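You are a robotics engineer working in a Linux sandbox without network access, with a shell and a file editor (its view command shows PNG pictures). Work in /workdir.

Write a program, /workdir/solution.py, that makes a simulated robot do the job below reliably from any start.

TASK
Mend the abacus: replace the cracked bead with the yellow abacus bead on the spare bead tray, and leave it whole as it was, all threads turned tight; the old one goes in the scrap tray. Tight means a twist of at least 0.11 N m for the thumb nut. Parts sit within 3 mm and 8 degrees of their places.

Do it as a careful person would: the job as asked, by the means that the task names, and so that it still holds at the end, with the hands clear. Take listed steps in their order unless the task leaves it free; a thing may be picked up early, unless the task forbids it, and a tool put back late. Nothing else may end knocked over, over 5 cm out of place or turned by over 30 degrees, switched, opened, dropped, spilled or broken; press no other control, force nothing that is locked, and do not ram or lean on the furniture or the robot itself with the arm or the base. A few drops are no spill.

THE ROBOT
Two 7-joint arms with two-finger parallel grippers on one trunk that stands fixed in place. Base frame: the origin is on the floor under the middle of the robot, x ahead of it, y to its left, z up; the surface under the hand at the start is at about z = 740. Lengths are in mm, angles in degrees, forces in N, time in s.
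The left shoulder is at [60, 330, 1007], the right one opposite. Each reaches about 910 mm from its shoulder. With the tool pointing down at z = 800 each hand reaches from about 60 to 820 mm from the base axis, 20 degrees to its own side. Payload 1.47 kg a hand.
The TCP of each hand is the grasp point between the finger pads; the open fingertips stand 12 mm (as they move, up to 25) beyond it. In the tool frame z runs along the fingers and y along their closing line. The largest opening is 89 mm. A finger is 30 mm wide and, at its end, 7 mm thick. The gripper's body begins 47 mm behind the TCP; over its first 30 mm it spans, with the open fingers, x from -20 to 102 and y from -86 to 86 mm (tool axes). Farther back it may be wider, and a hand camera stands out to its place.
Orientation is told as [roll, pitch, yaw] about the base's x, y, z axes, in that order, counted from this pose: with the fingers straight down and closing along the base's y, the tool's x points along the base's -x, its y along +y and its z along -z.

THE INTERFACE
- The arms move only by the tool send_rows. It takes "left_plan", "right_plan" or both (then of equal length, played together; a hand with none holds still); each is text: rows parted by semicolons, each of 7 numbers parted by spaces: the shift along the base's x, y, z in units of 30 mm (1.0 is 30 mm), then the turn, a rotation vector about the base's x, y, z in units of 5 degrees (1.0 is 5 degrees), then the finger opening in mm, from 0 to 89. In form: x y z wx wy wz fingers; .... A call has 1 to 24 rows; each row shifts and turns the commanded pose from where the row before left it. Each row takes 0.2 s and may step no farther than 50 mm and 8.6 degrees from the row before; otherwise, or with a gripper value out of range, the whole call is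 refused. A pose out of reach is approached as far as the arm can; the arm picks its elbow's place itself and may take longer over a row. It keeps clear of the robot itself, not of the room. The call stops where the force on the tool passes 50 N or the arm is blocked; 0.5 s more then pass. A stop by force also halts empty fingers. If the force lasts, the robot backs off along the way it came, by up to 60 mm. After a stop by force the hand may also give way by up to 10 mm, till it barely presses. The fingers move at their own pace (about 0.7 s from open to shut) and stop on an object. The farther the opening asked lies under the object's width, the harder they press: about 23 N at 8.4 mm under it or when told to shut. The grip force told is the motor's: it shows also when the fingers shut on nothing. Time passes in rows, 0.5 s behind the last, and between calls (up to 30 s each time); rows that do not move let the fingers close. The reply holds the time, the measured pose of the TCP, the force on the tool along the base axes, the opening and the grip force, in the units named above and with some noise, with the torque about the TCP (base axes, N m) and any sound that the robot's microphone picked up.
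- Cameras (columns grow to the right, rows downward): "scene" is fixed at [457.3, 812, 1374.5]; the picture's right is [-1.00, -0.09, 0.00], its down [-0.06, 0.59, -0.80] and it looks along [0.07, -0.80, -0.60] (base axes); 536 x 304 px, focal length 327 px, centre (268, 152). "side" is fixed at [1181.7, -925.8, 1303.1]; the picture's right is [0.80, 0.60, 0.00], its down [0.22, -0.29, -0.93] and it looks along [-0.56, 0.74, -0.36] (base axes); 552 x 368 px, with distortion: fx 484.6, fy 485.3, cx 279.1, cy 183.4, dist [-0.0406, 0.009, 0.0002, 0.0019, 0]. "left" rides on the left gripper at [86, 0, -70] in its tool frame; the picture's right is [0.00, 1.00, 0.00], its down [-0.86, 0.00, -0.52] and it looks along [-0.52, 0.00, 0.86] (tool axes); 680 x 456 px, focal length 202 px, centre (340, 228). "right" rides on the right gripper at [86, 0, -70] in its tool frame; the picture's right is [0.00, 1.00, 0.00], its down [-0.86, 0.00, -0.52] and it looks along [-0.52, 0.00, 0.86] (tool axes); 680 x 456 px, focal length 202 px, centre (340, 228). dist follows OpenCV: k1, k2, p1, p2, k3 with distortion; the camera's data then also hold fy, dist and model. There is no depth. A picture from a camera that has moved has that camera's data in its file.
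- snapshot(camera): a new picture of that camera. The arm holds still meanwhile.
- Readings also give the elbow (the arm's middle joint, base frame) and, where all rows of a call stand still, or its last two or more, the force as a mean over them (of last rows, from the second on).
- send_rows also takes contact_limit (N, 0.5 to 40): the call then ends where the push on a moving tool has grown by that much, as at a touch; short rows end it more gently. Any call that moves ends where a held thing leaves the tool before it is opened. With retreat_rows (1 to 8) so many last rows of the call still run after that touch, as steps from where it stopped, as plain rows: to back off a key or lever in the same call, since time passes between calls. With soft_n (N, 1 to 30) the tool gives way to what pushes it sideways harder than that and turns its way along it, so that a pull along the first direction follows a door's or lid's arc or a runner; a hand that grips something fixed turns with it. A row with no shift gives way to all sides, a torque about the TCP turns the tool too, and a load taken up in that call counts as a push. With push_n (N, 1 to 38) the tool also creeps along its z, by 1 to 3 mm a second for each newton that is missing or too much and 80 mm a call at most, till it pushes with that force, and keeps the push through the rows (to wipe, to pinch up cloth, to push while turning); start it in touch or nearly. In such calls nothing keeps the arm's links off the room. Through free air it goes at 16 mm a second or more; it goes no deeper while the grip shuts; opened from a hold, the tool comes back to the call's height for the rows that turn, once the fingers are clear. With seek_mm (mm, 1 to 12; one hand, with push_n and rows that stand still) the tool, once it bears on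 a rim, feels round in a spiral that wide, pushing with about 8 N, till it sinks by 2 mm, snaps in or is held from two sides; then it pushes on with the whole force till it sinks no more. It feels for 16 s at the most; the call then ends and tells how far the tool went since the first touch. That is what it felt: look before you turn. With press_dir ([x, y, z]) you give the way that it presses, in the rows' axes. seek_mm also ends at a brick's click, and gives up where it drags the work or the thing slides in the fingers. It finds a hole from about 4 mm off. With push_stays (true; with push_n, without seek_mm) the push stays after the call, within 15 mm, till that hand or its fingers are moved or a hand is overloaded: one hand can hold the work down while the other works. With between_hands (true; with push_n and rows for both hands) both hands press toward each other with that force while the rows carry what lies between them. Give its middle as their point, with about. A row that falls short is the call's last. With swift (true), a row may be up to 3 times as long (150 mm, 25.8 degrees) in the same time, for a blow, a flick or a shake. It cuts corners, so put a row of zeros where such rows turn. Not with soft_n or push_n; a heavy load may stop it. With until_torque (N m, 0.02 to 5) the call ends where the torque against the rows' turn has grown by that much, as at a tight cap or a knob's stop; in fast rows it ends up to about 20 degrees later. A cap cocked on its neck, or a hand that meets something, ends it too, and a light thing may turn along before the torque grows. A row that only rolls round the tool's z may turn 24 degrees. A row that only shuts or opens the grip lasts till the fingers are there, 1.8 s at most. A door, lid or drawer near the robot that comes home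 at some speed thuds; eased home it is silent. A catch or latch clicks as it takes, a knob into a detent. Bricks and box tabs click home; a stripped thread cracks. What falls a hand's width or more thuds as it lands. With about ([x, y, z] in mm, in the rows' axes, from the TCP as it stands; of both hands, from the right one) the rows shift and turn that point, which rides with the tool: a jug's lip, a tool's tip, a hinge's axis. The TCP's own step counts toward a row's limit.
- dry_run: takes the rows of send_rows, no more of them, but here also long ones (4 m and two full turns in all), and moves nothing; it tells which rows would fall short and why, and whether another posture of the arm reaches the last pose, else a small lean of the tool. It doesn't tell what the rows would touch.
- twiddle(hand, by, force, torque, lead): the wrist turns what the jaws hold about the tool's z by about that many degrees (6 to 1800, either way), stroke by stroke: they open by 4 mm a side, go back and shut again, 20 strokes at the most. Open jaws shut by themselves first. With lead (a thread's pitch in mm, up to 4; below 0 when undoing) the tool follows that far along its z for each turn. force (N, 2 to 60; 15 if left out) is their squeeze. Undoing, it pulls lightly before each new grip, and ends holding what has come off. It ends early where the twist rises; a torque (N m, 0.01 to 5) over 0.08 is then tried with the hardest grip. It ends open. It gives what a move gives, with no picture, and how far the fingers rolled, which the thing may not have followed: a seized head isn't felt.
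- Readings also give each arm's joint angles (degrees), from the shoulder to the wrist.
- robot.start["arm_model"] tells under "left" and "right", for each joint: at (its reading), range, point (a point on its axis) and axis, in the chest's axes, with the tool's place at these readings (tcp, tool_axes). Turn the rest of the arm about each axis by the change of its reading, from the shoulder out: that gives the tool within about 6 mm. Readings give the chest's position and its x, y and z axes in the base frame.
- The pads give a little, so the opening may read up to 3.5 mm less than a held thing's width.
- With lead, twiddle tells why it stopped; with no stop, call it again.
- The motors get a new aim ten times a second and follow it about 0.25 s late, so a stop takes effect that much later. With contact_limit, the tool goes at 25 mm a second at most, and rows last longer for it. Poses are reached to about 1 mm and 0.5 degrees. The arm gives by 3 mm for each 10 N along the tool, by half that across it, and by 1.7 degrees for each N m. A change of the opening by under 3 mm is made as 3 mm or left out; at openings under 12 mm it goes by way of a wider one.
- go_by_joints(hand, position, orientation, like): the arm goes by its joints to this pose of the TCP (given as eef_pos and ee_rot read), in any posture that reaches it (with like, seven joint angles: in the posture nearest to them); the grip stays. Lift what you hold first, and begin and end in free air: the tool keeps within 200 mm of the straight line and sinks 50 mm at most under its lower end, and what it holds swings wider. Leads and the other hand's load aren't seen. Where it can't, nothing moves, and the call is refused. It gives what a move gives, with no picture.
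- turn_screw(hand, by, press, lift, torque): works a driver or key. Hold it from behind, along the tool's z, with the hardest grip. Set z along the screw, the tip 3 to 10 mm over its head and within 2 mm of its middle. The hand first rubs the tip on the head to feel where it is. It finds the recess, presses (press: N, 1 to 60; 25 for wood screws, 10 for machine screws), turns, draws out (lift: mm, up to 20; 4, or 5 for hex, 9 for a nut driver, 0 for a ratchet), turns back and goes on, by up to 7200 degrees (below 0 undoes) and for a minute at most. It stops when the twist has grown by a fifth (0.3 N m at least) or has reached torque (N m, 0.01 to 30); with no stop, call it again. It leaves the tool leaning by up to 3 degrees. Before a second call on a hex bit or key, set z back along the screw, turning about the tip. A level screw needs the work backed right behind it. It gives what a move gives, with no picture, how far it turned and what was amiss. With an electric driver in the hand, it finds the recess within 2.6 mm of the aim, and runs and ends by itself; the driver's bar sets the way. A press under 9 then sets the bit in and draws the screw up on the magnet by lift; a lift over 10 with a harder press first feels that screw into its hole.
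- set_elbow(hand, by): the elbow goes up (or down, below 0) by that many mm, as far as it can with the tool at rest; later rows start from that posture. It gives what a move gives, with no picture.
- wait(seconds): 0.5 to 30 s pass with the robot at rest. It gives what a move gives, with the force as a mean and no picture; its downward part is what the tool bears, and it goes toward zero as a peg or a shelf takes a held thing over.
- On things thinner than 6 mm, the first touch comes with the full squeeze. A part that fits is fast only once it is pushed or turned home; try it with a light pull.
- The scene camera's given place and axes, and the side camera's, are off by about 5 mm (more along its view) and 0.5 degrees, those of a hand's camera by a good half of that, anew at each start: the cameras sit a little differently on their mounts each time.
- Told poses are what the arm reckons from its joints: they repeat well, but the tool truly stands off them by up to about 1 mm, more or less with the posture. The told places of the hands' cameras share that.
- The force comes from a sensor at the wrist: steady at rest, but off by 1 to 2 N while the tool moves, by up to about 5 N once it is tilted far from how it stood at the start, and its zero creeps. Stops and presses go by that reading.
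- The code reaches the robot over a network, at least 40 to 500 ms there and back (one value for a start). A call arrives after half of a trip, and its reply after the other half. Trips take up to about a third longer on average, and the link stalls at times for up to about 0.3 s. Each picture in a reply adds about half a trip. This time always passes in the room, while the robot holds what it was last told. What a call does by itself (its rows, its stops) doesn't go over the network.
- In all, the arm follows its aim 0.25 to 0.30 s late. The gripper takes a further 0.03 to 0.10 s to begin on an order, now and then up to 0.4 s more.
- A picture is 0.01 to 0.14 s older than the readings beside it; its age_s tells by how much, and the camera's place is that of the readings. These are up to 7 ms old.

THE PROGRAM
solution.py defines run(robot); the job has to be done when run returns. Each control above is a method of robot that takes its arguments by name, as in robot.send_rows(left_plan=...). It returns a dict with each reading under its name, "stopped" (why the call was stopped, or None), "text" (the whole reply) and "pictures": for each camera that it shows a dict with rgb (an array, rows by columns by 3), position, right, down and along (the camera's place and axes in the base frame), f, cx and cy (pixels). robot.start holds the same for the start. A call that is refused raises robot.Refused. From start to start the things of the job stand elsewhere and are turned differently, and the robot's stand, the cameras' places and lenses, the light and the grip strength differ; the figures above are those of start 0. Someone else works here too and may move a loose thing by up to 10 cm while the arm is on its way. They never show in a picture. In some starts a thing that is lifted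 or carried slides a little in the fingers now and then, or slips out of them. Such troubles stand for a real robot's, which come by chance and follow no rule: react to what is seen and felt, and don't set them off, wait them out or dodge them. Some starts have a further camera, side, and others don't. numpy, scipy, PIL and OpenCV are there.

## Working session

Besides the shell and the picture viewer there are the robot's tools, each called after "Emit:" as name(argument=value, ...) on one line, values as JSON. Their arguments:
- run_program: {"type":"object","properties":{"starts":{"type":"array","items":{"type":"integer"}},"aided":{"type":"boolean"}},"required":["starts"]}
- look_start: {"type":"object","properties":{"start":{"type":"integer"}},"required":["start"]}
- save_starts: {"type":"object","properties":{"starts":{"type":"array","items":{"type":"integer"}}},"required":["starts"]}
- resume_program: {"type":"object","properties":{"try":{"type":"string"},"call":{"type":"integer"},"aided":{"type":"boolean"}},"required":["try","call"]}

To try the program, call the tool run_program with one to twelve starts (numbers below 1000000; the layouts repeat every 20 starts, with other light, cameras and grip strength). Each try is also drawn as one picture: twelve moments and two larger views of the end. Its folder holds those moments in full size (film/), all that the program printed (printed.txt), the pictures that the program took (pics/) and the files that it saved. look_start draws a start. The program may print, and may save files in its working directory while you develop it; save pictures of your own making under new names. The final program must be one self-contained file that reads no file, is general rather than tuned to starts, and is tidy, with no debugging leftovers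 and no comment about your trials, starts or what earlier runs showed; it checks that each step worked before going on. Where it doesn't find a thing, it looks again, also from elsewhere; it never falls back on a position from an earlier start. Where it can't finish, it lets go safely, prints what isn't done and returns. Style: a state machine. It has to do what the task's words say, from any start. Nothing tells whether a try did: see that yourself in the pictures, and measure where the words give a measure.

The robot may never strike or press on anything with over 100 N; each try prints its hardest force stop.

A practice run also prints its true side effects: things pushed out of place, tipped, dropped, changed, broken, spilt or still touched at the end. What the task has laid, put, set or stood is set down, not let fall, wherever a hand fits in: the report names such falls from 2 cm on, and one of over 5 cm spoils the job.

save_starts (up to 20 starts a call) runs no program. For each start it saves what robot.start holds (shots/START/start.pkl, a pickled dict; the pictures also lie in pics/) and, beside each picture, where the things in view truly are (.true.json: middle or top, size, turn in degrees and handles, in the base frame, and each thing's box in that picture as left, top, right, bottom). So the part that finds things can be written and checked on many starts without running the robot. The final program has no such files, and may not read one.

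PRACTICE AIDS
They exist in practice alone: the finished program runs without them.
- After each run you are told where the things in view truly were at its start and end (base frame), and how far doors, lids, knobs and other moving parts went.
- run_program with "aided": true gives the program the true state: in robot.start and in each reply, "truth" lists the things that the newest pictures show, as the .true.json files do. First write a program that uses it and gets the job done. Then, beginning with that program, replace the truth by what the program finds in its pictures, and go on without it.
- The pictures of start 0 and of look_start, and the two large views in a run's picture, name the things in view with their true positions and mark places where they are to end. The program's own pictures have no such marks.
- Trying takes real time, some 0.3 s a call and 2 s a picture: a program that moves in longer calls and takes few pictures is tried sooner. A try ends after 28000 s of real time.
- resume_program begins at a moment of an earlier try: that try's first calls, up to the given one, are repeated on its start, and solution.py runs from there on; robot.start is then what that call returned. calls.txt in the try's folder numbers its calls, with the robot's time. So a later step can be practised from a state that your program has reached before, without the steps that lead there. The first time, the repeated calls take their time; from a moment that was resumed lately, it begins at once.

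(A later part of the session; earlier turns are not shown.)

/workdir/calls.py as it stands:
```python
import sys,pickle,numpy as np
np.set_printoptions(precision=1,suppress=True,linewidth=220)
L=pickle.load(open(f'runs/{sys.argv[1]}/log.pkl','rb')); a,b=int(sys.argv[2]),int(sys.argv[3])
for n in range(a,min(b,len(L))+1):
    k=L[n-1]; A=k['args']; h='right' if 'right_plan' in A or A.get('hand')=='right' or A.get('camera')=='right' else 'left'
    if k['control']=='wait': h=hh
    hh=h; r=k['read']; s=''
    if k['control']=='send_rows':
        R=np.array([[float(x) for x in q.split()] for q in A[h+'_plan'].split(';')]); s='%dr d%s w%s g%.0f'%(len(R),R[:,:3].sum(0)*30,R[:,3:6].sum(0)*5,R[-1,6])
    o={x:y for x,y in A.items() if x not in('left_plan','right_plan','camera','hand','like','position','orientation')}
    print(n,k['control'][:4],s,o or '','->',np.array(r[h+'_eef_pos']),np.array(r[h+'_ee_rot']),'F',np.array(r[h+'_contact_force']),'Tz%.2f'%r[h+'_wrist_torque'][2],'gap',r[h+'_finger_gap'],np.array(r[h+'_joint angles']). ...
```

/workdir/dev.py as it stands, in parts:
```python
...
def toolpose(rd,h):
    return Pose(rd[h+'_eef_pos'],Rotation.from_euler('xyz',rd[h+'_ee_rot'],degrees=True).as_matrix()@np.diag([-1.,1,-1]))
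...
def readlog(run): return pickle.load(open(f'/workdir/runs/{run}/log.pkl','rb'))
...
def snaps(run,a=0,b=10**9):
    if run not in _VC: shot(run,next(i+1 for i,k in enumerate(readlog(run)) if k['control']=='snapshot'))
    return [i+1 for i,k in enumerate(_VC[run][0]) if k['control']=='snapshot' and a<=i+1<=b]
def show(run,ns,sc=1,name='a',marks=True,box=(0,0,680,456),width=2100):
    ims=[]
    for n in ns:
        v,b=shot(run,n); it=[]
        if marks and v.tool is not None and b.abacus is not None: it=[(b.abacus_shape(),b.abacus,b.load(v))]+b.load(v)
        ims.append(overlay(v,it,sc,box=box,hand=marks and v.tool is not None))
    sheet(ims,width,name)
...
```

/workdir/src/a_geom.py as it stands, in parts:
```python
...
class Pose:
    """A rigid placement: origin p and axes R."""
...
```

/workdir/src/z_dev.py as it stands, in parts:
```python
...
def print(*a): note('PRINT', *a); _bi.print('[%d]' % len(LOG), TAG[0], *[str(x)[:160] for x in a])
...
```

Emit:
run_program(starts=[7,8,13,10])

```text
start 7: the program ran to its end; ended at 740 s after 442 calls; force stops 0; side effects: none; picture: runs/025_start7/film.png
truly, at the start (base frame, mm): abacus base middle [545.0, -53.0, 830.0], turned -157.0 degrees; blue abacus bead middle [591.0, -34.0, 773.0], turned -157.0 degrees; blue abacus bead middle [591.0, -34.0, 791.0], turned -157.0 degrees; blue abacus bead middle [591.0, -34.0, 809.0], turned -157.0 degrees; blue abacus bead middle [591.0, -34.0, 827.0], turned -157.0 degrees; yellow abacus bead middle [545.0, -53.0, 773.0], turned -157.0 degrees; yellow abacus bead middle [545.0, -53.0, 791.0], turned -157.0 degrees; yellow abacus bead middle [545.0, -53.0, 809.0], turned -157.0 degrees; yellow abacus bead middle [585.0, 300.0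, 753.0], turned -76.0 degrees; green abacus bead middle [498.0, -72.0, 773.0], turned -157.0 degrees; green abacus bead middle [498.0, -72.0, 791.0], turned -157.0 degrees; green abacus bead middle [498.0, -72.0, 809.0], turned -157.0 degrees; green abacus bead middle [498.0, -72.0, 827.0], turned -157.0 degrees; abacus beam middle [545.0, -53.0, 860.0], turned -157.0 degrees; red abacus bead middle [591.0, -34.0, 875.0], turned -157.0 degrees; red abacus bead middle [545.0, -53.0, 875.0], turned -157.0 degrees
truly, at the end (base frame, mm): 
[94] pick_up:spare bead spare upright in hand {'PICK_UP': 1, 'LOCATE': 2, 'STAND_UP': 1}
[152] unscrew:thumb nut upright in hand 0 {}
[157] unscrew:thumb nut plan: practice drop
[196] pick_up:thumb nut pick_up: the thumb nut lies otherwise than it seemed
[266] pick_up:thumb nut upright in hand 1 {'LOCATE': 4, 'PICK_UP': 1, 'STAND_UP': 3}
[271] pick_up:thumb nut plan: practice drop
[310] pick_up:thumb nut pick_up: the thumb nut lies otherwise than it seemed
[380] pick_up:thumb nut upright in hand 2 {'LOCATE': 4, 'PICK_UP': 1, 'STAND_UP': 3}
[385] pick_up:thumb nut plan: practice drop
[432] pick_up:thumb nut upright in hand 3 {'LOCATE': 2, 'PICK_UP': 1, 'STAND_UP': 1}
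calls 442 clock 739.7 wall 1180

start 8: the program ran to its end; ended at 990 s after 517 calls; force stops 0; side effects: none; picture: runs/025_start8/film.png
truly, at the start (base frame, mm): abacus base middle [573.0, 40.0, 830.0], turned -118.0 degrees; blue abacus bead middle [596.0, 84.0, 773.0], turned -118.0 degrees; blue abacus bead middle [596.0, 84.0, 791.0], turned -118.0 degrees; blue abacus bead middle [596.0, 84.0, 809.0], turned -118.0 degrees; blue abacus bead middle [596.0, 84.0, 827.0], turned -118.0 degrees; yellow abacus bead middle [573.0, 40.0, 773.0], turned -118.0 degrees; yellow abacus bead middle [573.0, 40.0, 791.0], turned -118.0 degrees; yellow abacus bead middle [573.0, 40.0, 809.0], turned -118.0 degrees; yellow abacus bead middle [576.0, 379.0, 753.0], turned -63.0 degrees; green abacus bead middle [549.0, -4.0, 773.0], turned -118.0 degrees; green abacus bead middle [549.0, -4.0, 791.0], turned -118.0 degrees; green abacus bead middle [549.0, -4.0, 809.0], turned -118.0 degrees; green abacus bead middle [549.0, -4.0, 827.0], turned -118.0 degrees; abacus beam middle [573.0, 40.0, 860.0], turned -118.0 degrees; red abacus bead middle [596.0, 84.0, 875.0], turned -118.0 degrees; red abacus bead middle [573.0, 40.0, 875.0], turned -118.0 degrees
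truly, at the end (base frame, mm): abacus base middle [571.0, 40.0, 830.0], turned -119.0 degrees; blue abacus bead middle [595.0, 84.0, 773.0], turned -119.0 degrees; blue abacus bead middle [595.0, 84.0, 791.0], turned -119.0 degrees; blue abacus bead middle [595.0, 84.0, 809.0], turned -119.0 degrees; blue abacus bead middle [595.0, 84.0, 827.0], turned -119.0 degrees; yellow abacus bead middle [571.0, 40.0, 773.0], turned -119.0 degrees; yellow abacus bead middle [571.0, 40.0, 791.0], turned -119.0 degrees; yellow abacus bead middle [571.0, 40.0, 809.0], turned -119.0 degrees; yellow abacus bead middle [564.0, 222.0, 749.0], turned -161.0 degrees; green abacus bead middle [547.0, -3.0, 773.0], turned -119.0 degrees; green abacus bead middle [547.0, -3.0, 791.0], turned -119.0 degrees; green abacus bead middle [547.0, -3.0, 809.0], turned -119.0 degrees; green abacus bead middle [547.0, -3.0, 827.0], turned -119.0 degrees; abacus beam middle [571.0, 40.0, 860.0], turned -119.0 degrees; red abacus bead middle [595.0, 84.0, 875.0], turned -119.0 degrees; red abacus bead middle [571.0, 41.0, 875.0], turned -119.0 degrees
[93] pick_up:spare bead spare upright in hand {'PICK_UP': 1, 'LOCATE': 2, 'STAND_UP': 1}
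[152] unscrew:thumb nut upright in hand 0 {}
[157] unscrew:thumb nut plan: practice drop
[169] pick_up:thumb nut pick_up: the thumb nut lies otherwise than it seemed
[266] pick_up:thumb nut upright in hand 1 {'LOCATE': 4, 'PICK_UP': 1, 'STAND_UP': 3}
[271] pick_up:thumb nut plan: practice drop
[288] pick_up:thumb nut pick_up: the thumb nut has moved
[301] pick_up:thumb nut pick_up: the thumb nut has moved
[306] pick_up:thumb nut pick_up: the thumb nut is no longer there
[315] pick_up:thumb nut pick_up: the thumb nut lies otherwise than it seemed
[350] pick_up:thumb nut pick_up: the thumb nut lies otherwise than it seemed
[420] pick_up:thumb nut upright in hand 2 {'LOCATE': 5, 'PICK_UP': 1, 'STAND_UP': 3}
[425] pick_up:thumb nut plan: practice drop
[437] pick_up:thumb nut pick_up: the thumb nut lies otherwise than it seemed
[507] pick_up:thumb nut upright in hand 3 {'LOCATE': 3, 'PICK_UP': 1, 'STAND_UP': 2}
calls 517 clock 990.2 wall 1472

start 13: the program ran to its end; ended at 373 s after 207 calls; force stops 0; side effects: none; picture: runs/025_start13/film.png
truly, at the start (base frame, mm): abacus base middle [627.0, -65.0, 830.0], turned -62.0 degrees; blue abacus bead middle [603.0, -21.0, 773.0], turned -62.0 degrees; blue abacus bead middle [603.0, -21.0, 791.0], turned -62.0 degrees; blue abacus bead middle [603.0, -21.0, 809.0], turned -62.0 degrees; blue abacus bead middle [603.0, -21.0, 827.0], turned -62.0 degrees; yellow abacus bead middle [627.0, -65.0, 773.0], turned -62.0 degrees; yellow abacus bead middle [627.0, -65.0, 791.0], turned -62.0 degrees; yellow abacus bead middle [627.0, -65.0, 809.0], turned -62.0 degrees; yellow abacus bead middle [700.0, 299.0, 753.0], turned -97.0 degrees; green abacus bead middle [650.0, -109.0, 773.0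], turned -62.0 degrees; green abacus bead middle [650.0, -109.0, 791.0], turned -62.0 degrees; green abacus bead middle [650.0, -109.0, 809.0], turned -62.0 degrees; green abacus bead middle [650.0, -109.0, 827.0], turned -62.0 degrees; abacus beam middle [627.0, -65.0, 860.0], turned -62.0 degrees; red abacus bead middle [603.0, -21.0, 875.0], turned -62.0 degrees; red abacus bead middle [627.0, -65.0, 875.0], turned -62.0 degrees
truly, at the end (base frame, mm): abacus base middle [626.0, -66.0, 830.0], turned -62.0 degrees; blue abacus bead middle [603.0, -21.0, 773.0], turned -62.0 degrees; blue abacus bead middle [603.0, -21.0, 791.0], turned -62.0 degrees; blue abacus bead middle [603.0, -21.0, 809.0], turned -62.0 degrees; blue abacus bead middle [603.0, -21.0, 827.0], turned -62.0 degrees; yellow abacus bead middle [626.0, -66.0, 773.0], turned -62.0 degrees; yellow abacus bead middle [626.0, -66.0, 791.0], turned -62.0 degrees; yellow abacus bead middle [626.0, -66.0, 809.0], turned -62.0 degrees; yellow abacus bead middle [755.0, -7.0, 749.0], turned 154.0 degrees; green abacus bead middle [649.0, -110.0, 773.0], turned -62.0 degrees; green abacus bead middle [649.0, -110.0, 791.0], turned -62.0 degrees; green abacus bead middle [649.0, -110.0, 809.0], turned -62.0 degrees; green abacus bead middle [649.0, -110.0, 827.0], turned -62.0 degrees; abacus beam middle [626.0, -65.0, 860.0], turned -62.0 degrees; red abacus bead middle [603.0, -21.0, 875.0], turned -62.0 degrees; red abacus bead middle [626.0, -65.0, 875.0], turned -62.0 degrees
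[58] pick_up:spare bead pick_up: the spare bead lies otherwise than it seemed
[101] pick_up:spare bead spare upright in hand {'PICK_UP': 1, 'LOCATE': 2, 'STAND_UP': 1}
[185] unscrew:thumb nut upright in hand 0 {}
[188] unscrew:thumb nut plan: the right arm did not get there: stopped in row 6 (right hand): the arm was blocked (forearm on something outside); the commanded pose is now the measured
[191] recover:thumb nut upright in hand 1 {}
[192] recover:thumb nut plan: send_rows was refused: row 2 steps farther than a row can; nothing moved
[192] recover:thumb nut upright in hand 2 {}
[194] recover:thumb nut plan: the right arm did not get there: stopped in row 6 (right hand): the arm was blocked (hand on something outside); the commanded pose is now the measured on
[197] recover:thumb nut upright in hand 3 {}
calls 206 clock 372.9 wall 837

start 10: the program ran to its end; ended at 515 s after 288 calls; force stops 0; side effects: none; picture: runs/025_start10/film.png
truly, at the start (base frame, mm): abacus base middle [492.0, -8.0, 830.0], turned -101.0 degrees; blue abacus bead middle [501.0, 41.0, 773.0], turned -101.0 degrees; blue abacus bead middle [501.0, 41.0, 791.0], turned -101.0 degrees; blue abacus bead middle [501.0, 41.0, 809.0], turned -101.0 degrees; blue abacus bead middle [501.0, 41.0, 827.0], turned -101.0 degrees; yellow abacus bead middle [492.0, -8.0, 773.0], turned -101.0 degrees; yellow abacus bead middle [492.0, -8.0, 791.0], turned -101.0 degrees; yellow abacus bead middle [492.0, -8.0, 809.0], turned -101.0 degrees; yellow abacus bead middle [487.0, 381.0, 753.0], turned -104.0 degrees; green abacus bead middle [482.0, -57.0, 773.0], turned -101.0 degrees; green abacus bead middle [482.0, -57.0, 791.0], turned -101.0 degrees; green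 abacus bead middle [482.0, -57.0, 809.0], turned -101.0 degrees; green abacus bead middle [482.0, -57.0, 827.0], turned -101.0 degrees; abacus beam middle [492.0, -8.0, 860.0], turned -101.0 degrees; red abacus bead middle [501.0, 41.0, 875.0], turned -101.0 degrees; red abacus bead middle [492.0, -8.0, 875.0], turned -101.0 degrees
truly, at the end (base frame, mm): abacus base middle [490.0, -8.0, 830.0], turned -102.0 degrees; blue abacus bead middle [501.0, 41.0, 773.0], turned -102.0 degrees; blue abacus bead middle [501.0, 41.0, 791.0], turned -102.0 degrees; blue abacus bead middle [501.0, 41.0, 809.0], turned -102.0 degrees; blue abacus bead middle [501.0, 41.0, 827.0], turned -102.0 degrees; yellow abacus bead middle [490.0, -8.0, 773.0], turned -102.0 degrees; yellow abacus bead middle [490.0, -8.0, 791.0], turned -102.0 degrees; yellow abacus bead middle [490.0, -8.0, 809.0], turned -102.0 degrees; yellow abacus bead middle [648.0, -6.0, 749.0], turned 179.0 degrees; green abacus bead middle [479.0, -57.0, 773.0], turned -102.0 degrees; green abacus bead middle [479.0, -57.0, 791.0], turned -102.0 degrees; green abacus bead middle [479.0, -57.0, 809.0], turned -102.0 degrees; green abacus bead middle [479.0, -57.0, 827.0], turned -102.0 degrees; abacus beam middle [490.0, -8.0, 860.0], turned -102.0 degrees; red abacus bead middle [501.0, 41.0, 875.0], turned -102.0 degrees; red abacus bead middle [490.0, -8.0, 875.0], turned -102.0 degrees
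[92] pick_up:spare bead spare upright in hand {'PICK_UP': 1, 'LOCATE': 2, 'STAND_UP': 1}
[152] unscrew:thumb nut upright in hand 0 {}
[157] unscrew:thumb nut plan: practice drop
[169] pick_up:thumb nut pick_up: the thumb nut has moved
[182] pick_up:thumb nut pick_up: the thumb nut has moved
[190] pick_up:thumb nut pick_up: the thumb nut lies otherwise than it seemed
[203] pick_up:thumb nut pick_up: the thumb nut has moved
[238] pick_up:thumb nut pick_up: the thumb nut has moved
[246] pick_up:thumb nut pick_up: the thumb nut has moved
[254] pick_up:thumb nut pick_up: the thumb nut lies otherwise than it seemed
[262] pick_up:thumb nut pick_up: the thumb nut has moved
[270] pick_up:thumb nut pick_up: the thumb nut has moved
[278] pick_up:thumb nut pick_up: the thumb nut has moved
[283] pick_up:thumb nut pick_up: the thumb nut is no longer there
[288] recover: Not done: the thumb nut is not in its place; the cracked bead is not in its place; the spare bead is not in its place; the nut is not tight
calls 288 clock 514.9 wall 954
```

```bash
cd /workdir; python3 calls.py 025_start13 185 197 j | cut -c1-260; awk -F'[][ ]' '$2>=157 && $2<=240' runs/025_start10/notes.txt | cut -c1-170
```

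```text
185 send 2r d[0.  0.  5.5] w[0. 0. 0.] g0 {'contact_limit': 3.0} -> [625.2 -66.2 959.3] [ 0.2 -0.1 -5. ] F [ 0.   0.3 -0.4] Tz-0.01 gap 27.7 [   2   35   34   75  -19   75 -139] 
186 send 1r d[ 0.   0.  22.9] w[0. 0. 0.] g0  -> [625.2 -66.5 981.4] [ 0.1  0.1 -5.1] F [-0.4  0.5 -0.6] Tz0.00 gap 27.7 [   3   35   34   71  -19   79 -140] 
187 send 12r d[ 57.5 198.8   1.1] w[ 26.8  24.7 -85.3] g0  -> [682.7 133.1 983.5] [ -0.5  40.2 -90.6] F [-0.2  0.4  0.4] Tz-0.01 gap 27.7 [ 15  58  31  45  10  61 -64] 
188 send 6r d[  23.2   17.1 -196.5] w[-0.1 -0.1  0. ] g0  -> [703.4 147.  813.8] [ -0.2  40.1 -90.4] F [-0.1  0.4  0.3] Tz0.00 gap 27.7 [ 19  77  30  35   9  53 -72] stopped in row 6 (right hand): the arm was blocked (forearm on something outside); the command
189 send 24r d[-11.1  -8.3 104.6] w[0. 0. 0.] g0 {'contact_limit': 3.0} -> [691.6 139.7 920. ] [ -0.1  40.2 -89.9] F [-0.1  0.1  0.2] Tz0.00 gap 27.7 [ 16  63  31  45  10  56 -68] 
190 send 10r d[-4.6 -3.4 43.6] w[0. 0. 0.] g0 {'contact_limit': 3.0} -> [686.3 136.8 963.6] [ -0.1  40.2 -89.9] F [-0.3  0.6  0.1] Tz-0.02 gap 27.7 [ 16  60  31  44  10  60 -66] 
191 send 1r d[-4. -3. 23.] w[0. 0. 0.] g0  -> [682.2 134.2 986.9] [ -0.1  40.2 -89.9] F [-0.1  0.5  0.8] Tz0.00 gap 27.7 [ 16  58  31  44  10  62 -65] 
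192 send 11r d[-206.6 -153.3   -0.6] w[-68.1  27.2 -43.4] g0  -> [475.8 -18.4 985.2] [   0.   -34.8 -133.5] F [-0.2  0.  -0.6] Tz0.01 gap 27.7 [ 36  48   8  45  -9 122  -6] 
193 send 10r d[230.2 168.4  -0.2] w[ 50.8 -54.9  -7.4] g0  -> [705.7 149.5 986. ] [   0.1   39.8 -140.8] F [-0.2  0.1  0. ] Tz-0.01 gap 27.7 [31 44  9 68 -7 29  0] 
194 send 6r d[   0.1    0.1 -197.3] w[ 0.1 -0.  -0. ] g0  -> [706.1 150.1 802. ] [   0.2   40.2 -140.7] F [0.3 0.2 0.1] Tz0.02 gap 27.7 [32 60  6 72 -8  9  2] stopped in row 6 (right hand): the arm was blocked (hand on something outside); the commanded pose is
195 send 24r d[  0.    0.  106.7] w[0. 0. 0.] g0 {'contact_limit': 3.0} -> [706.3 149.8 906.9] [   0.2   40.1 -140.7] F [ 0.3 -0.1 -0.2] Tz0.03 gap 27.7 [31 49  8 72 -8 19  1] 
196 send 12r d[ 0.   0.  53.3] w[0. 0. 0.] g0 {'contact_limit': 3.0} -> [706.5 150.1 959.9] [   0.2   40.1 -140.7] F [ 0.1  0.2 -0.1] Tz0.00 gap 27.7 [31 46  8 70 -7 25  1] 
197 send 1r d[ 0.  0. 23.] w[0. 0. 0.] g0  -> [706.3 149.6 981.8] [   0.2   40.1 -140.7] F [-0.1  0.2  0. ] Tz-0.01 gap 27.7 [31 44  9 68 -7 28  0] 
[157 273s] DROP -35.0 60.31987980707592
[157 273s] PRINT plan: practice drop
[157 273s] == recover:thumb nut left wall 729
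[159 283s]    feel False to [562.3 185.7 962. ] at [562.  186.1 962.4] F[ 0.2 -1.2 -1.2]
[160 284s] == locate:thumb nut left wall 738
[163 288s]    refine thumb nut [569.9 186.1 740. ] -45.3 s0.65
[163 288s]    refine thumb nut [572.9 186.6 740. ] -45.3 s0.46
[163 288s]    stances [570.6 186.1 740. ] {0: 0.65, 68: 0.76, 180: 0.38}
[163 288s]    stances [794.6 576.1 740. ] {0: 0.31, 68: 0.29, 180: 0.25}
[163 288s]    refine thumb nut [ 524.4 -192.7  740. ] -45.3 s0.50
[163 288s]    stances [ 522.6 -185.9  740. ] {0: 0.5, 68: 0.36, 180: 0.11}
[163 288s] == pick_up:thumb nut left wall 742
[166 293s]    stances [570.9 187.4 740. ] {68: 0.69}
[169 296s]    refine thumb nut [573.1 189.8 740. ] 137.7 s0.41
[169 296s]    refine thumb nut [568.5 185.2 740. ] 137.7 s0.54
[169 296s]    stances [570.8 187.4 740. ] {0: 0.33, 68: 0.52, 180: 0.46}
[169 296s]    refine thumb nut [567.9 184.4 740.9] 133.2 s0.42
[169 296s]    refine thumb nut [572.8 188.  752.5] 139.0 s0.42
[169 296s]    refine thumb nut [574.  199.7 763.4] 118.1 s0.44
[169 296s] PRINT pick_up: the thumb nut has moved
[169 296s] == recover:thumb nut left wall 749
[171 303s]    feel False to [574.2 190.7 962. ] at [573.8 190.4 961.9] F[-0.7 -0.5 -0.7]
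[172 304s] == pick_up:thumb nut left wall 755
[174 305s]    stances [570.8 187.4 740. ] {68: 0.7}
[177 309s]    refine thumb nut [568.2 191.  740. ] 11.3 s0.53
[177 309s]    stances [568.8 188.8 740. ] {0: 0.45, 68: 0.6, 180: 0.19}
[177 309s]    refine thumb nut [568.  188.3 740.2] 15.6 s0.57
[179 313s]    feel False to [568.  188.3 780.2] at [567.4 187.9 780. ] F[-0.4 -1.2 -0.4]
[180 315s]    feel False to [568.  188.3 765.2] at [567.4 188.  765.3] F[ 0.1 -0.7  0.2]
[182 316s]    refine thumb nut [567.9 189.  740.2] 0.9 s0.45
[182 316s] PRINT pick_up: the thumb nut has moved
[182 316s] == recover:thumb nut left wall 766
[184 326s]    feel False to [567.7 187.8 962. ] at [567.6 188.2 960.8] F[-0.8 -1.  -0.3]
[185 327s] == pick_up:thumb nut left wall 775
[187 328s]    stances [571.  187.3 740.2] {68: 0.74}
[190 335s]    refine thumb nut [573.6 184.1 740.2] -114.1 s0.47
[190 335s]    refine thumb nut [567.3 185.7 740.2] -114.1 s0.45
[190 335s]    stances [572.7 184.6 740.2] {0: 0.39, 68: 0.73, 180: 0.37}
[190 335s] PRINT pick_up: the thumb nut lies otherwise than it seemed
[190 335s] == recover:thumb nut left wall 782
[192 342s]    feel False to [568.6 187.6 962. ] at [568.3 187.5 962.3] F[-0.2 -1.1 -0.5]
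[193 343s] == pick_up:thumb nut left wall 789
[195 345s]    stances [570.9 186.5 740.2] {68: 0.7}
[198 350s]    refine thumb nut [573.  183.7 740.2] -134.5 s0.66
[198 350s]    refine thumb nut [568.6 187.  740.2] -134.5 s0.42
[198 350s]    stances [571.7 186.5 740.2] {0: 0.58, 68: 0.65, 180: 0.34}
[198 350s]    refine thumb nut [571.5 185.8 740.5] -149.5 s0.53
[198 350s]    refine thumb nut [576.3 181.7 750.8] -122.5 s0.40
[200 354s]    feel False to [571.5 185.8 780.5] at [572.  186.3 781.2] F[ 0.  -0.6 -0.1]
[201 356s]    feel False to [571.5 185.8 765.5] at [571.5 186.  765.4] F[-0.3 -1.1 -0.1]
[203 357s] PRINT pick_up: the thumb nut has moved
[203 357s] == recover:thumb nut left wall 802
[205 367s]    feel False to [571.5 185.7 962. ] at [571.7 185.7 961.4] F[-0.3 -0.8 -0.5]
[206 368s] == pick_up:thumb nut left wall 811
[208 369s]    stances [570.5 186.8 740.5] {68: 0.7}
[211 375s]    refine thumb nut [568.6 184.6 740.5] -43.1 s0.56
[211 375s]    stances [570.4 187.1 740.5] {0: 0.31, 68: 0.57, 180: 0.48}
[211 375s]    refine thumb nut [572.7 189.3 742.2] -42.8 s0.57
[211 375s]    refine thumb nut [574.9 193.9 752.6] -47.0 s0.47
[213 378s]    feel False to [572.7 189.3 782.2] at [573.  189.7 782. ] F[ 0.  -1.2 -0.2]
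[214 381s]    feel False to [572.7 189.3 767.2] at [573.1 189.6 767. ] F[-0.8 -0.7 -0.1]
[216 382s]    refine thumb nut [574.  191.1 742.1] -38.7 s0.60
[219 384s]    measure_held [ 1.9 -0.2 23.8] [7.1 0.1 0.4] bite 26 s0.75
[219 384s] LEAN 68
[219 384s] == stand_up:thumb nut left wall 828
[223 401s]    feel False to [610. 150. 785.] at [610.9 150.5 782.6] F[-0.5 -0.6 -0.2]
[223 401s]    slide tilt 60 joints [  17.8   29.    -7.6  125.   130.5   42.3 -154.2]
[224 403s]    feel True to [610. 150. 752.] at [610.9 150.4 767.3] F[-0.7 -0.4  0.7]
[226 406s]    feel False to [610.9 150.3 789.3] at [610.6 150.7 789.2] F[-0.5 -0.9  0.4]
[226 406s]    slide tilt 60 joints [  18.    27.9   -7.7  125.4  129.8   41.7 -153.5]
[229 412s]    square_up SQUARE [19.  14.3 -1.  82.1  0.3 83.6 -0.2]
[229 412s] == locate:thumb nut left wall 856
[232 414s]    refine thumb nut [632.4 129.  740. ] -135.3 s0.68
[232 414s]    refine thumb nut [636.8 124.9 740. ] -134.9 s0.92
[232 414s]    refine thumb nut [635.7 126.2 740. ] -135.3 s0.44
[232 414s]    stances [632.6 128.3 740. ] {0: 0.68, 68: 0.84, 180: 0.36}
[232 414s]    stances [ 238.6 -253.7  740. ] {0: 0.13, 68: 0.17, 180: -0.01}
[232 414s]    refine thumb nut [ 458.3 -252.4  740. ] -135.3 s0.47
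[232 414s]    refine thumb nut [ 452.1 -252.2  740. ] -135.3 s0.48
[232 414s]    stances [ 456.6 -255.7  740. ] {0: 0.47, 68: 0.57, 180: 0.4}
[232 414s] == pick_up:thumb nut left wall 860
[235 418s]    stances [633.8 127.9 740. ] {68: 0.73}
[238 421s]    refine thumb nut [635.1 125.9 740. ] 46.6 s0.49
[238 421s]    refine thumb nut [630.4 130.3 740. ] 46.6 s0.48
[238 421s]    stances [633.1 128.  740. ] {0: 0.41, 68: 0.52, 180: 0.4}
[238 421s]    refine thumb nut [633.6 126.6 752.1] 43.4 s0.47
[238 421s] PRINT pick_up: the thumb nut has moved
[238 421s] == recover:thumb nut left wall 866
[240 429s]    feel False to [635.8 125.1 962. ] at [636.  125.3 962.8] F[-0.2 -0.6 -0.5]
```

```bash
cd /workdir; cat dev.py | head -60; python3 -c "
from dev import *
print(snaps('025_start10',160,205))
show('025_start10',[168,176,189,197],sc=3,box=(250,150,430,330),marks=False)"
```

```text
import pickle,glob,json,os,sys,time
import numpy as np, cv2
exec(compile(''.join(open(f).read() for f in sorted(glob.glob('/workdir/src/[a-y]_*.py'))),'all','exec'))
def toolpose(rd,h):
    return Pose(rd[h+'_eef_pos'],Rotation.from_euler('xyz',rd[h+'_ee_rot'],degrees=True).as_matrix()@np.diag([-1.,1,-1]))
def load(run,mount=np.zeros(6)):
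    out=[]
    for s in pickle.load(open(f'/workdir/runs/{run}/shots.pkl','rb')):
        h=s['cam']; v=View(s['pic'],mount,toolpose(s['read'],h),s['read'][h+'_finger_gap']) if h in('left','right') else View(s['pic'])
        v.tag=s['tag']; v.read=s['read']; v.raw=s['pic']['rgb']; out.append(v)
    return out
def overlay(v,items,sc=3,pad=25,box=None,hand=False,text=''):
    im=cv2.resize(np.ascontiguousarray(getattr(v,'raw',v.rgb.astype('u1'))),None,fx=sc,fy=sc,interpolation=cv2.INTER_CUBIC); P=[]
    for it in items:
        e=Edges(v,it[0],it[1],2,*it[2:]); ok=e.agreement() if len(e.points) else []
        for p,o in zip(e.pixels,ok):
            cv2.circle(im,tuple(int(round(a)) for a in (p+.5)*sc-.5),1,(0,255,0) if o else (255,0,255),-1)
        P.append(e.pixels)
    if hand:
        for s in v.hand:
            px=v.project(v.tool(np.vstack([np.linspace(a,b,8) for a in s.corners for b in s.corners]))); px=px[px[:,0]>-900]
            if len(px): cv2.polylines(im,[cv2.convexHull(((px+.5)*sc).astype('i4'))],True,(0,255,255),1)
    if box is None:
        P=np.vstack(P); 
        box=(max(0,P[:,0].min()-pad),max(0,P[:,1].min()-pad),P[:,0].max()+pad,P[:,1].max()+pad) if len(P) else (0,0,680,456)
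    l,t,r,b=[int(a*sc) for a in box]; im=im[t:b,l:r].copy()
    cv2.putText(im,getattr(v,'tag','')+' '+text,(3,14),0,0.5,(0,255,255),1); return im
def sheet(ims,width=1900,name='a'):
    rows=[[]]; w=0
    for i in ims:
        i=i[:,:width]
        if w+i.shape[1]>width: rows.append([]); w=0
        rows[-1].append(i); w+=i.shape[1]
    H=[max(i.shape[0] for i in r) for r in rows]; W=np.zeros((sum(H),max(sum(i.shape[1] for i in r) for r in rows),3),'u1'); y=0
    for r,h in zip(rows,H):
        x=0
        for i in r: W[y:y+i.shape[0],x:x+i.shape[1]]=i if i.ndim==3 else i[...,None]; x+=i.shape[1]
        y+=h
    cv2.imwrite(f'/workdir/v/{name}.png',W[...,::-1])
def truth_abacus(rd):
    t=[t for t in rd['truth'] if t['name']=='abacus base'][0]
    return Pose.upright([*t['centre'][:2],740],t['yaw']+90)
np.set_printoptions(precision=2,suppress=True,linewidth=200)
def start_views(s):
    d=pickle.load(open(f'/workdir/shots/{s}/start.pkl','rb')); out={}
    for c,p in d['pictures'].items():
        v=View(p,np.zeros(6),toolpose(d,c),89) if c in('left','right') else View(p); v.raw=p['rgb']; v.tag=f'{s}{c}'; out[c]=v
    T=[t for f in glob.glob(f'/workdir/shots/{s}/pics/*.true.json') for t in json.load(open(f))['things']]
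    return out,T
sh=lambda S,y,z:[s.moved(Pose([0,y,z])) for s in S]
FULL=frame_shape()+bead_shape('yellow',0,78)+sh(bar_shape(4.3,7),0,BEAM_SEAT)+sum([bead_shape('red',y,126) for y in(-50,0,50)],[])+sh(bar_shape(3.6,3.6),0,RAIL_SEAT)+sh(nut_shape(),0,170)
def readlog(run): return pickle.load(open(f'/workdir/runs/{run}/log.pkl','rb'))
def logviews(run,tags=None,mount=None):
    L=readlog(run); F=sorted(glob.glob(f'/workdir/runs/{run}/pics/*.json'),key=lambda f:int(os.path.basename(f).split('_')[0])); M={}
    for f in F:
        j=json.load(open(f)); M[(tuple(np.round(j['position'],1)),j.get('age_s'))]=f[:-4]+'png'
    out=[]
    for n,k in enumerate(L):
        if k['control']!='snapshot' or (tags and not any(t in k['tag'] for t in tags)): continue
        for c,p in k['pics'].items():
[163, 166, 169, 174, 177, 182, 187, 190, 195, 198, 203]Traceback (most recent call last):
  File "<string>", line 4, in <module>
    show('025_start10',[168,176,189,197],sc=3,box=(250,150,430,330),marks=False)
    ~~~~^^^^^^^^^^^^^^^^^^^^^^^^^^^^^^^^^^^^^^^^^^^^^^^^^^^^^^^^^^^^^^^^^^^^^^^^
  File "/workdir/dev.py", line 92, in show
    v,b=shot(run,n); it=[]
        ~~~~^^^^^^^
  File "/workdir/dev.py", line 82, in shot
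    (c,p),=k['pics'].items(); rgb=cv2.imread(sorted(M[(tuple(np.round(p['position'],1)),p.get('age_s'))])[0])[...,::-1]; p={**p,'rgb':rgb}
    ^^^^^^
ValueError: not enough values to unpack (expected 1, got 0)
```

View /workdir/v/a.png

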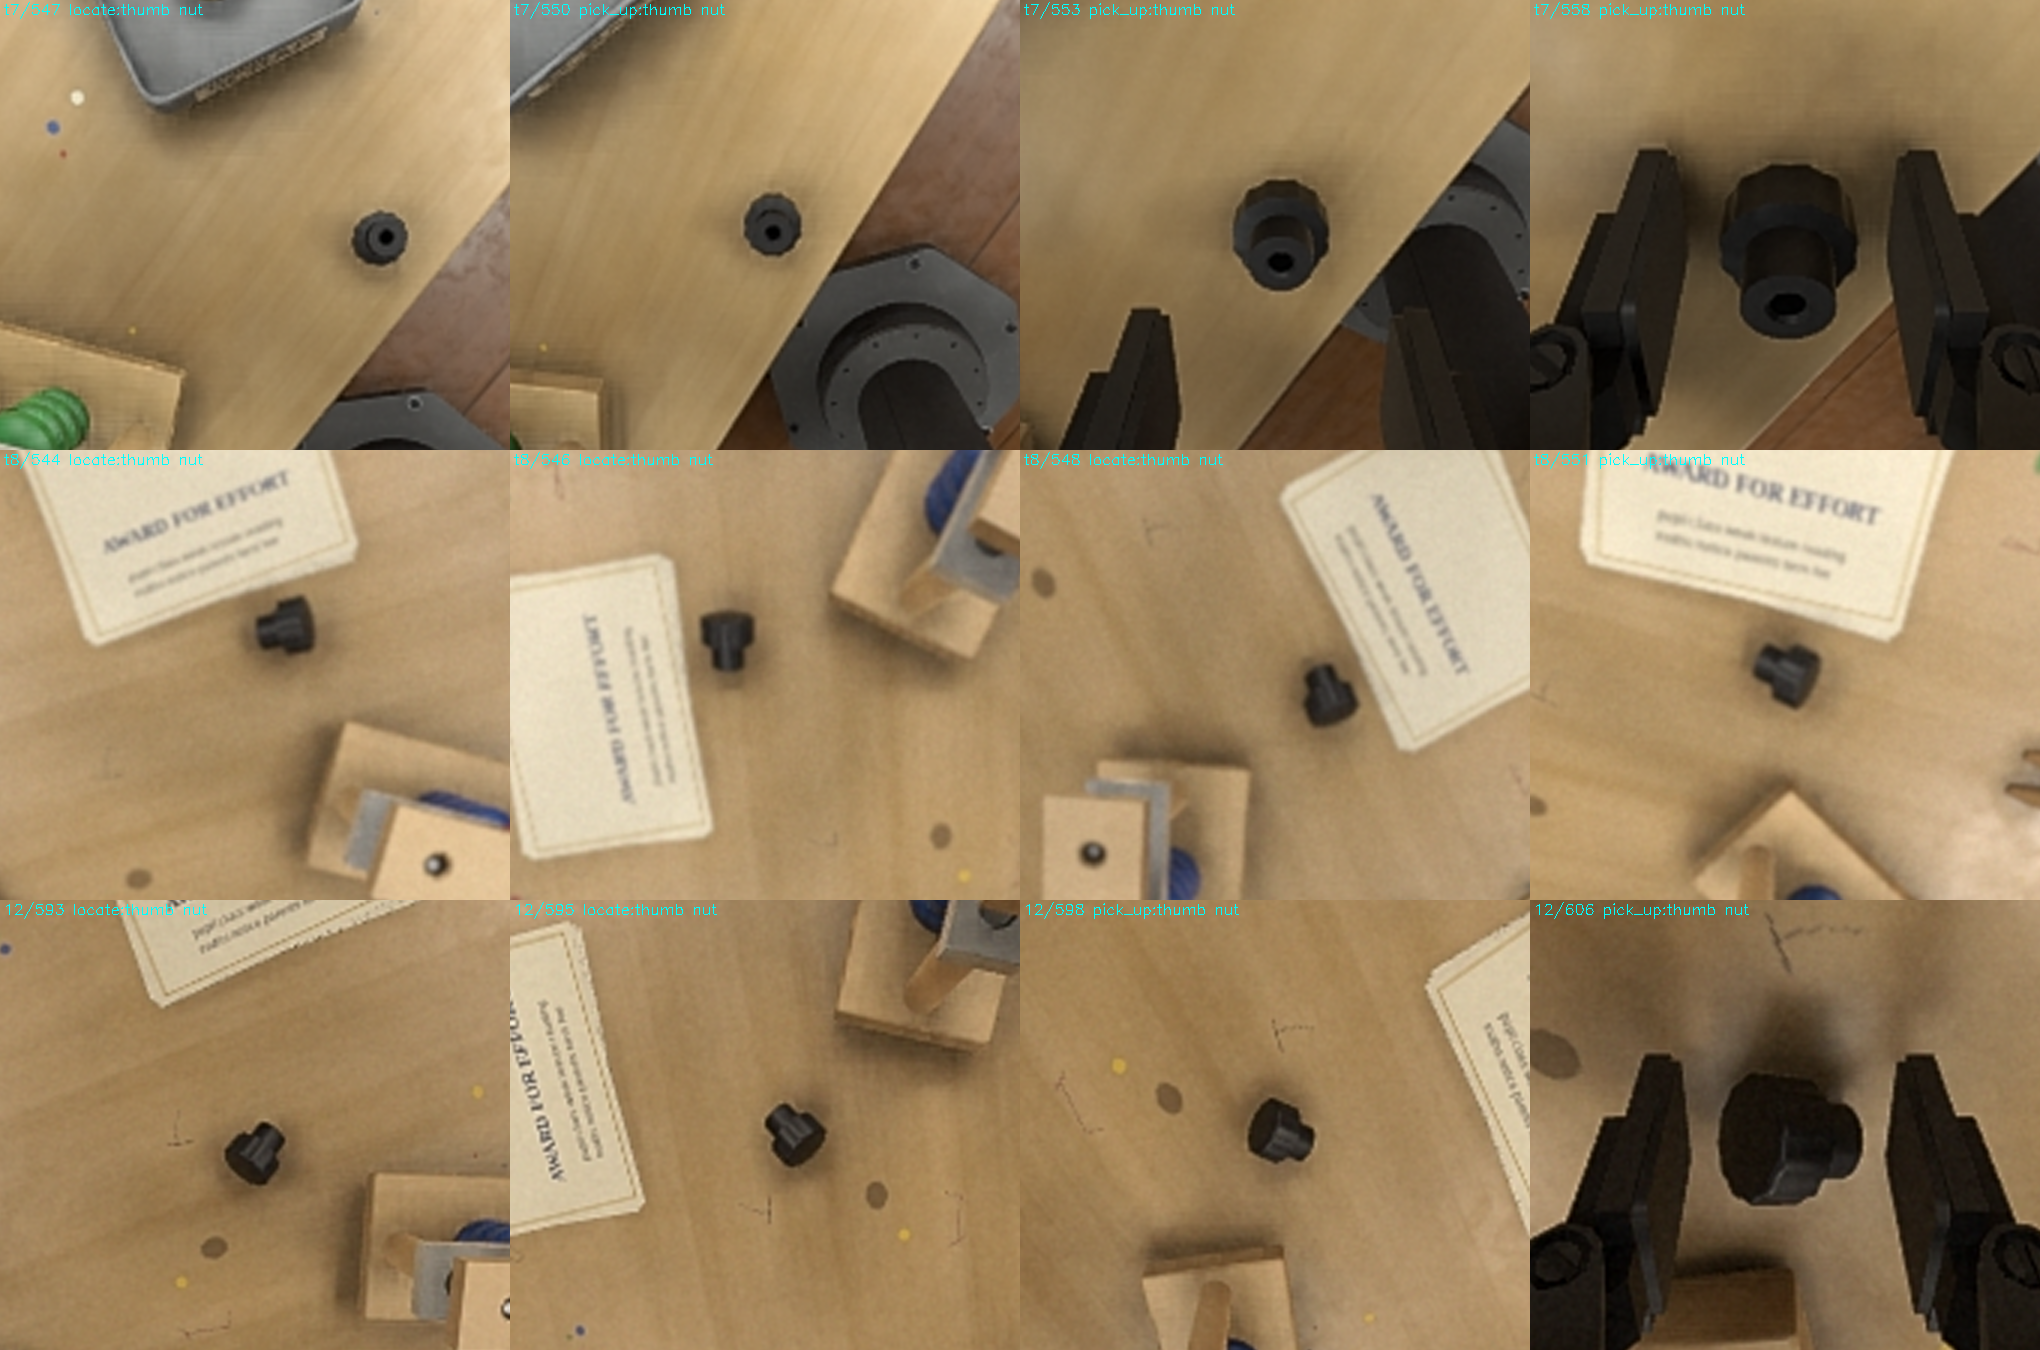

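```bash
cd /workdir; sed -n 60,110p dev.py; python3 -c "
from dev import *
show('025_start10',[169,177,182,190,198,203,216,238],sc=2,box=(240,150,440,340),marks=False)"
```

```text
        for c,p in k['pics'].items():
            f=M.get((tuple(np.round(p['position'],1)),p.get('age_s')))
            if f is None: continue
            rgb=cv2.imread(f)[...,::-1]; p={**p,'rgb':rgb}
            v=View(p,k['mounts'].get(c,np.zeros(6)) if mount is None else mount,toolpose(k['read'],c),k['read'][c+'_finger_gap']) if c in('left','right') else View(p)
            v.raw=rgb; v.tag=f"{n+1} {k['tag']}"; v.read=k['read']; v.n=n+1; out.append(v)
    return out
def bench_at(L,n):
    k=L[n-1]; b=Bench(); P=lambda t: None if t is None else Pose(*t); s=k['bench']
    b.abacus=P(s['abacus']); b.scrap_tray=s['tray']
    for p,(pl,pose,ih,seat,spot) in zip(b.parts,s['parts']):
        p.place=Place[pl]; p.pose=P(pose); p.in_hand=P(ih); p.seat=seat; p.spot=P(spot)
    return b
_VC={}
def shot(run,n):
    if run not in _VC:
        M={}
        for f in glob.glob(f'/workdir/runs/{run}/pics/*.json'):
            if f.endswith('true.json'): continue
            j=json.load(open(f)); M.setdefault((tuple(np.round(j['position'],1)),j.get('age_s')),[]).append(f[:-4]+'png')
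        _VC[run]=(readlog(run),M)
    L,M=_VC[run]; k=L[n-1]
    (c,p),=k['pics'].items(); rgb=cv2.imread(sorted(M[(tuple(np.round(p['position'],1)),p.get('age_s'))])[0])[...,::-1]; p={**p,'rgb':rgb}
    v=View(p,k['mounts'].get(c,np.zeros(6)),toolpose(k['read'],c),k['read'][c+'_finger_gap']) if c in('left','right') else View(p)
    v.raw=rgb; v.tag=f"{run[-2:]}/{n} {k['tag']}"; v.read=k['read']; v.n=n; v.truth=k['reply'].get('truth')
    return v,bench_at(L,n)
def snaps(run,a=0,b=10**9):
    if run not in _VC: shot(run,next(i+1 for i,k in enumerate(readlog(run)) if k['control']=='snapshot'))
    return [i+1 for i,k in enumerate(_VC[run][0]) if k['control']=='snapshot' and a<=i+1<=b]
def show(run,ns,sc=1,name='a',marks=True,box=(0,0,680,456),width=2100):
    ims=[]
    for n in ns:
        v,b=shot(run,n); it=[]
        if marks and v.tool is not None and b.abacus is not None: it=[(b.abacus_shape(),b.abacus,b.load(v))]+b.load(v)
        ims.append(overlay(v,it,sc,box=box,hand=marks and v.tool is not None))
    sheet(ims,width,name)
def mapim(b,sc=1.5,extra=()):
    Rm=b.room(); im=np.dstack([255-b.map.height*3]*3).astype('u1'); im[Rm.to_edge==0]=im[Rm.to_edge==0]//2+np.array([0,0,90],'u1'); im[Rm.to_things[198]==0]=(255,0,0)
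    for p in b.parts:
        if p.spot is not None: b.map.grid.paint(im,p.outline(p.spot),(0,150,0))
    if b.scrap_tray is not None: b.map.grid.paint(im,b.scrap_tray+circle(8,0,0),(255,0,255))
    for pts in extra: b.map.grid.paint(im,pts,(255,150,0))
    return cv2.resize(np.ascontiguousarray(im.swapaxes(0,1)[::-1,::-1][20:200]),None,fx=sc,fy=sc)
def surveyed(run,upto=26):
    ns=snaps(run,0,upto); vb=[shot(run,n) for n in ns]; b=vb[-1][1]
    for v,bb in vb[1:]:
        if v.tag.split()[1].startswith('survey'):
            v.mount=vb[-1][0].mount; b.chart(v)
    return b,[v for v,_ in vb]
```

View /workdir/v/a.png

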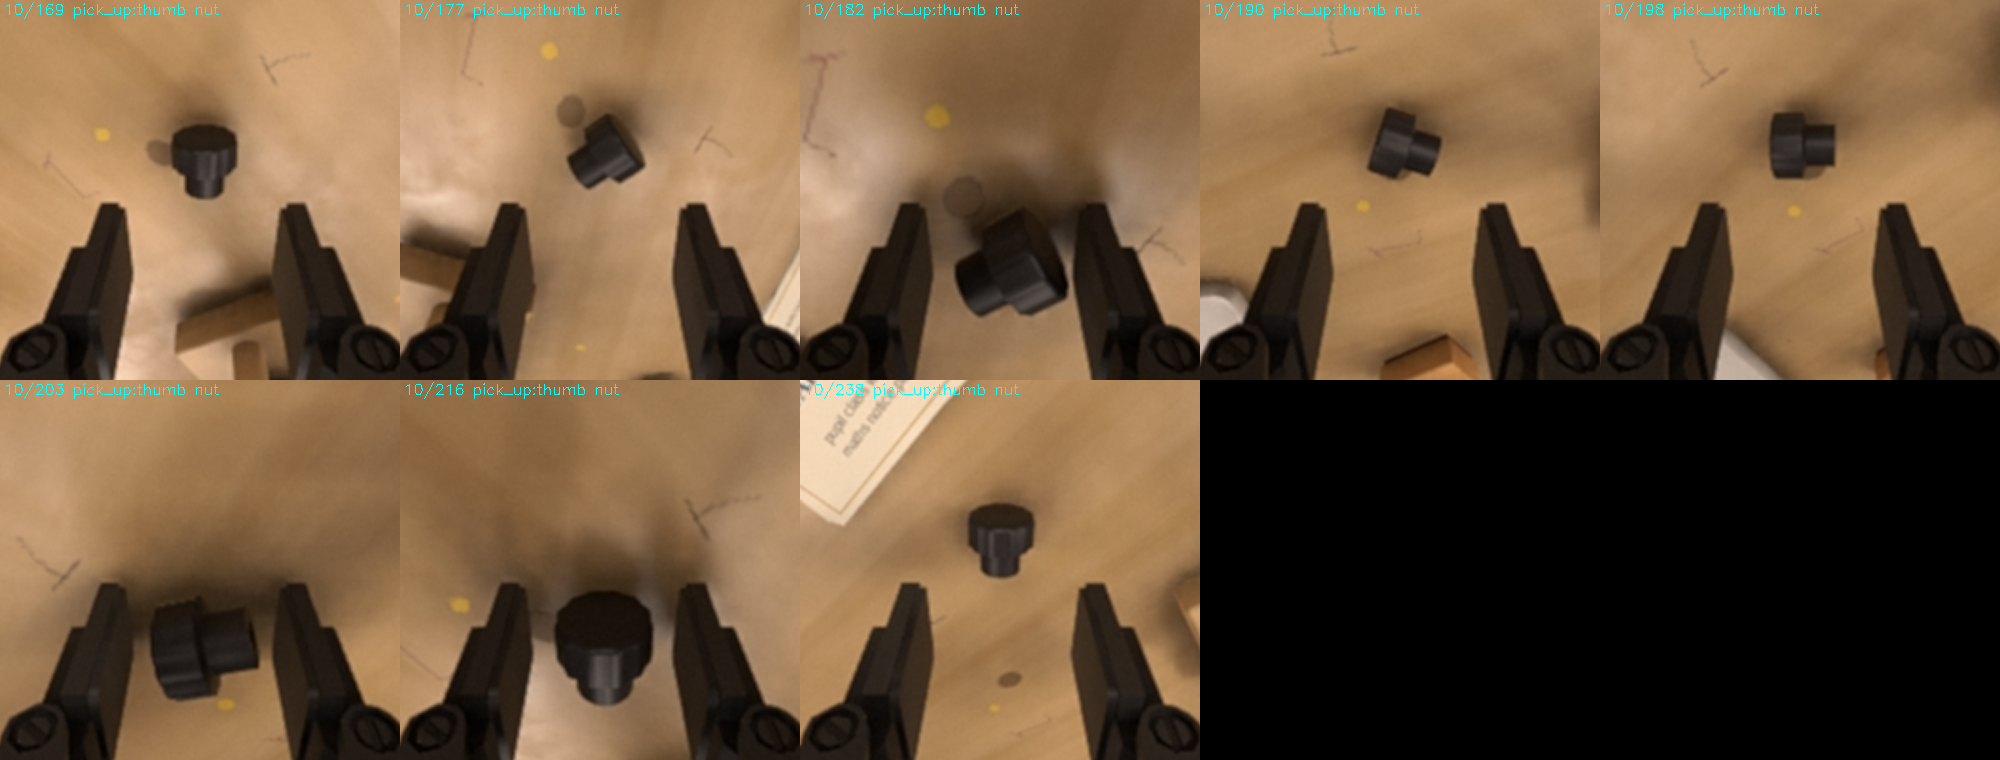

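```bash
cd /workdir; cat > t28.py <<'EOF'
from dev import *
def gaps(run):
    L=readlog(run); ab=None; out=[]
    for n,k in enumerate(L):
        if k['bench'] and k['bench']['abacus']: ab=Pose(*k['bench']['abacus'])
        if ab is None: continue
        top=ab(np.array([(0,y,170.) for y in np.linspace(-110,110,23)]+[(0,0,185.)]))
        for h in('left','right'):
            T=toolpose(k['read'],h); w=T.p-247*T.R[:,2]; e=np.array(k['read'][h+'_elbow'])
            seg=np.linspace(w,e,30); D=np.linalg.norm(seg[:,None]-top[None],axis=2); i=D.min(1).argmin()
            out.append((D.min(),n+1,h,k['tag'],i,np.degrees(np.arcsin(T.R[2,0]))))
    return out
for run,n in (('023_start13',146),('025_start13',188),('025_start13',194)):
    print(run,[o for o in gaps(run) if o[1]==n and o[2]=='right'])
for d in sorted(glob.glob('runs/01[2-9]*')+glob.glob('runs/02[0-25]*')):
    if not os.path.exists(d+'/log.pkl'): continue
    try: o=min(gaps(d[5:]))
    except Exception as e: continue
    print(d[5:],'%.0f'%o[0],*o[1:5],'%.0f'%o[5])
EOF
python3 t28.py
```

```text
023_start13 [(np.float64(93.37077156173179), 146, 'right', 'stand_up:thumb nut', np.int64(2), np.float64(61.8))]
025_start13 [(np.float64(83.62157140328954), 188, 'right', 'unscrew:thumb nut', np.int64(6), np.float64(40.099999999999994))]
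025_start13 [(np.float64(82.79996934943985), 194, 'right', 'recover:thumb nut', np.int64(0), np.float64(40.2))]
012_start40 126 222 left scrap:cracked bead 0 35
012_start41 154 349 left pick_up:first red bead 9 0
012_start42 157 471 right park:cracked bead 0 35
012_start43 145 435 left pick_up:thumb nut 0 0
012_start44 141 406 left pick_up:thumb nut 5 0
012_start46 129 409 left pick_up:thumb nut 4 0
012_start47 123 224 left scrap:cracked bead 6 35
012_start50 128 221 left scrap:cracked bead 0 35
012_start53 147 434 right pick_up:thumb nut 0 0
012_start54 163 225 left scrap:cracked bead 15 35
012_start55 157 466 right pick_up:thumb nut 0 0
012_start58 166 128 left perch:first red bead 2 0
015_start62 294 9 left survey: 0 35
015_start63 173 334 left pick_up:second red bead 0 0
015_start65 143 268 left pick_up:beam 0 0
015_start68 134 481 right pick_up:thumb nut 0 0
015_start69 148 409 left pick_up:thumb nut 2 -0
015_start71 143 198 left park:beam 3 0
015_start72 287 10 left survey: 0 35
015_start74 164 224 left scrap:cracked bead 15 35
015_start76 127 222 left scrap:cracked bead 1 35
015_start77 121 77 left park:thumb nut 8 0
015_start78 153 428 left pick_up:thumb nut 5 -0
015_start79 113 221 left scrap:cracked bead 2 35
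017_start62 154 296 left pick_up:beam 0 -0
017_start68 127 264 left scrap:cracked bead 0 35
017_start72 128 463 left pick_up:thumb nut 2 -0
018_start80 127 226 left scrap:cracked bead 0 35
018_start83 171 401 left pick_up:top rail 0 0
018_start86 126 421 left pick_up:thumb nut 4 0
018_start88 149 177 left perch:third red bead 0 1
018_start96 137 425 left pick_up:thumb nut 10 0
018_start97 129 427 left pick_up:thumb nut 6 0
019_start1 154 152 left perch:first red bead 9 -0
019_start4 144 100 left park:thumb nut 5 0
019_start5 188 103 left park:thumb nut 0 -0
019_start9 156 392 left pick_up:beam 1 -0
022_start11 151 306 left pick_up:beam 5 0
022_start12 128 581 left pick_up:thumb nut 3 0
022_start14 167 362 left pick_up:third red bead 0 0
022_start6 127 513 left pick_up:thumb nut 4 0
022_start7 121 258 left scrap:cracked bead 7 35
022_start8 123 532 left pick_up:thumb nut 2 -0
025_start10 131 100 left park:spare bead 6 35
025_start13 83 194 right recover:thumb nut 0 40
025_start7 150 286 left pick_up:thumb nut 0 -0
025_start8 140 299 left pick_up:thumb nut 0 -0
```

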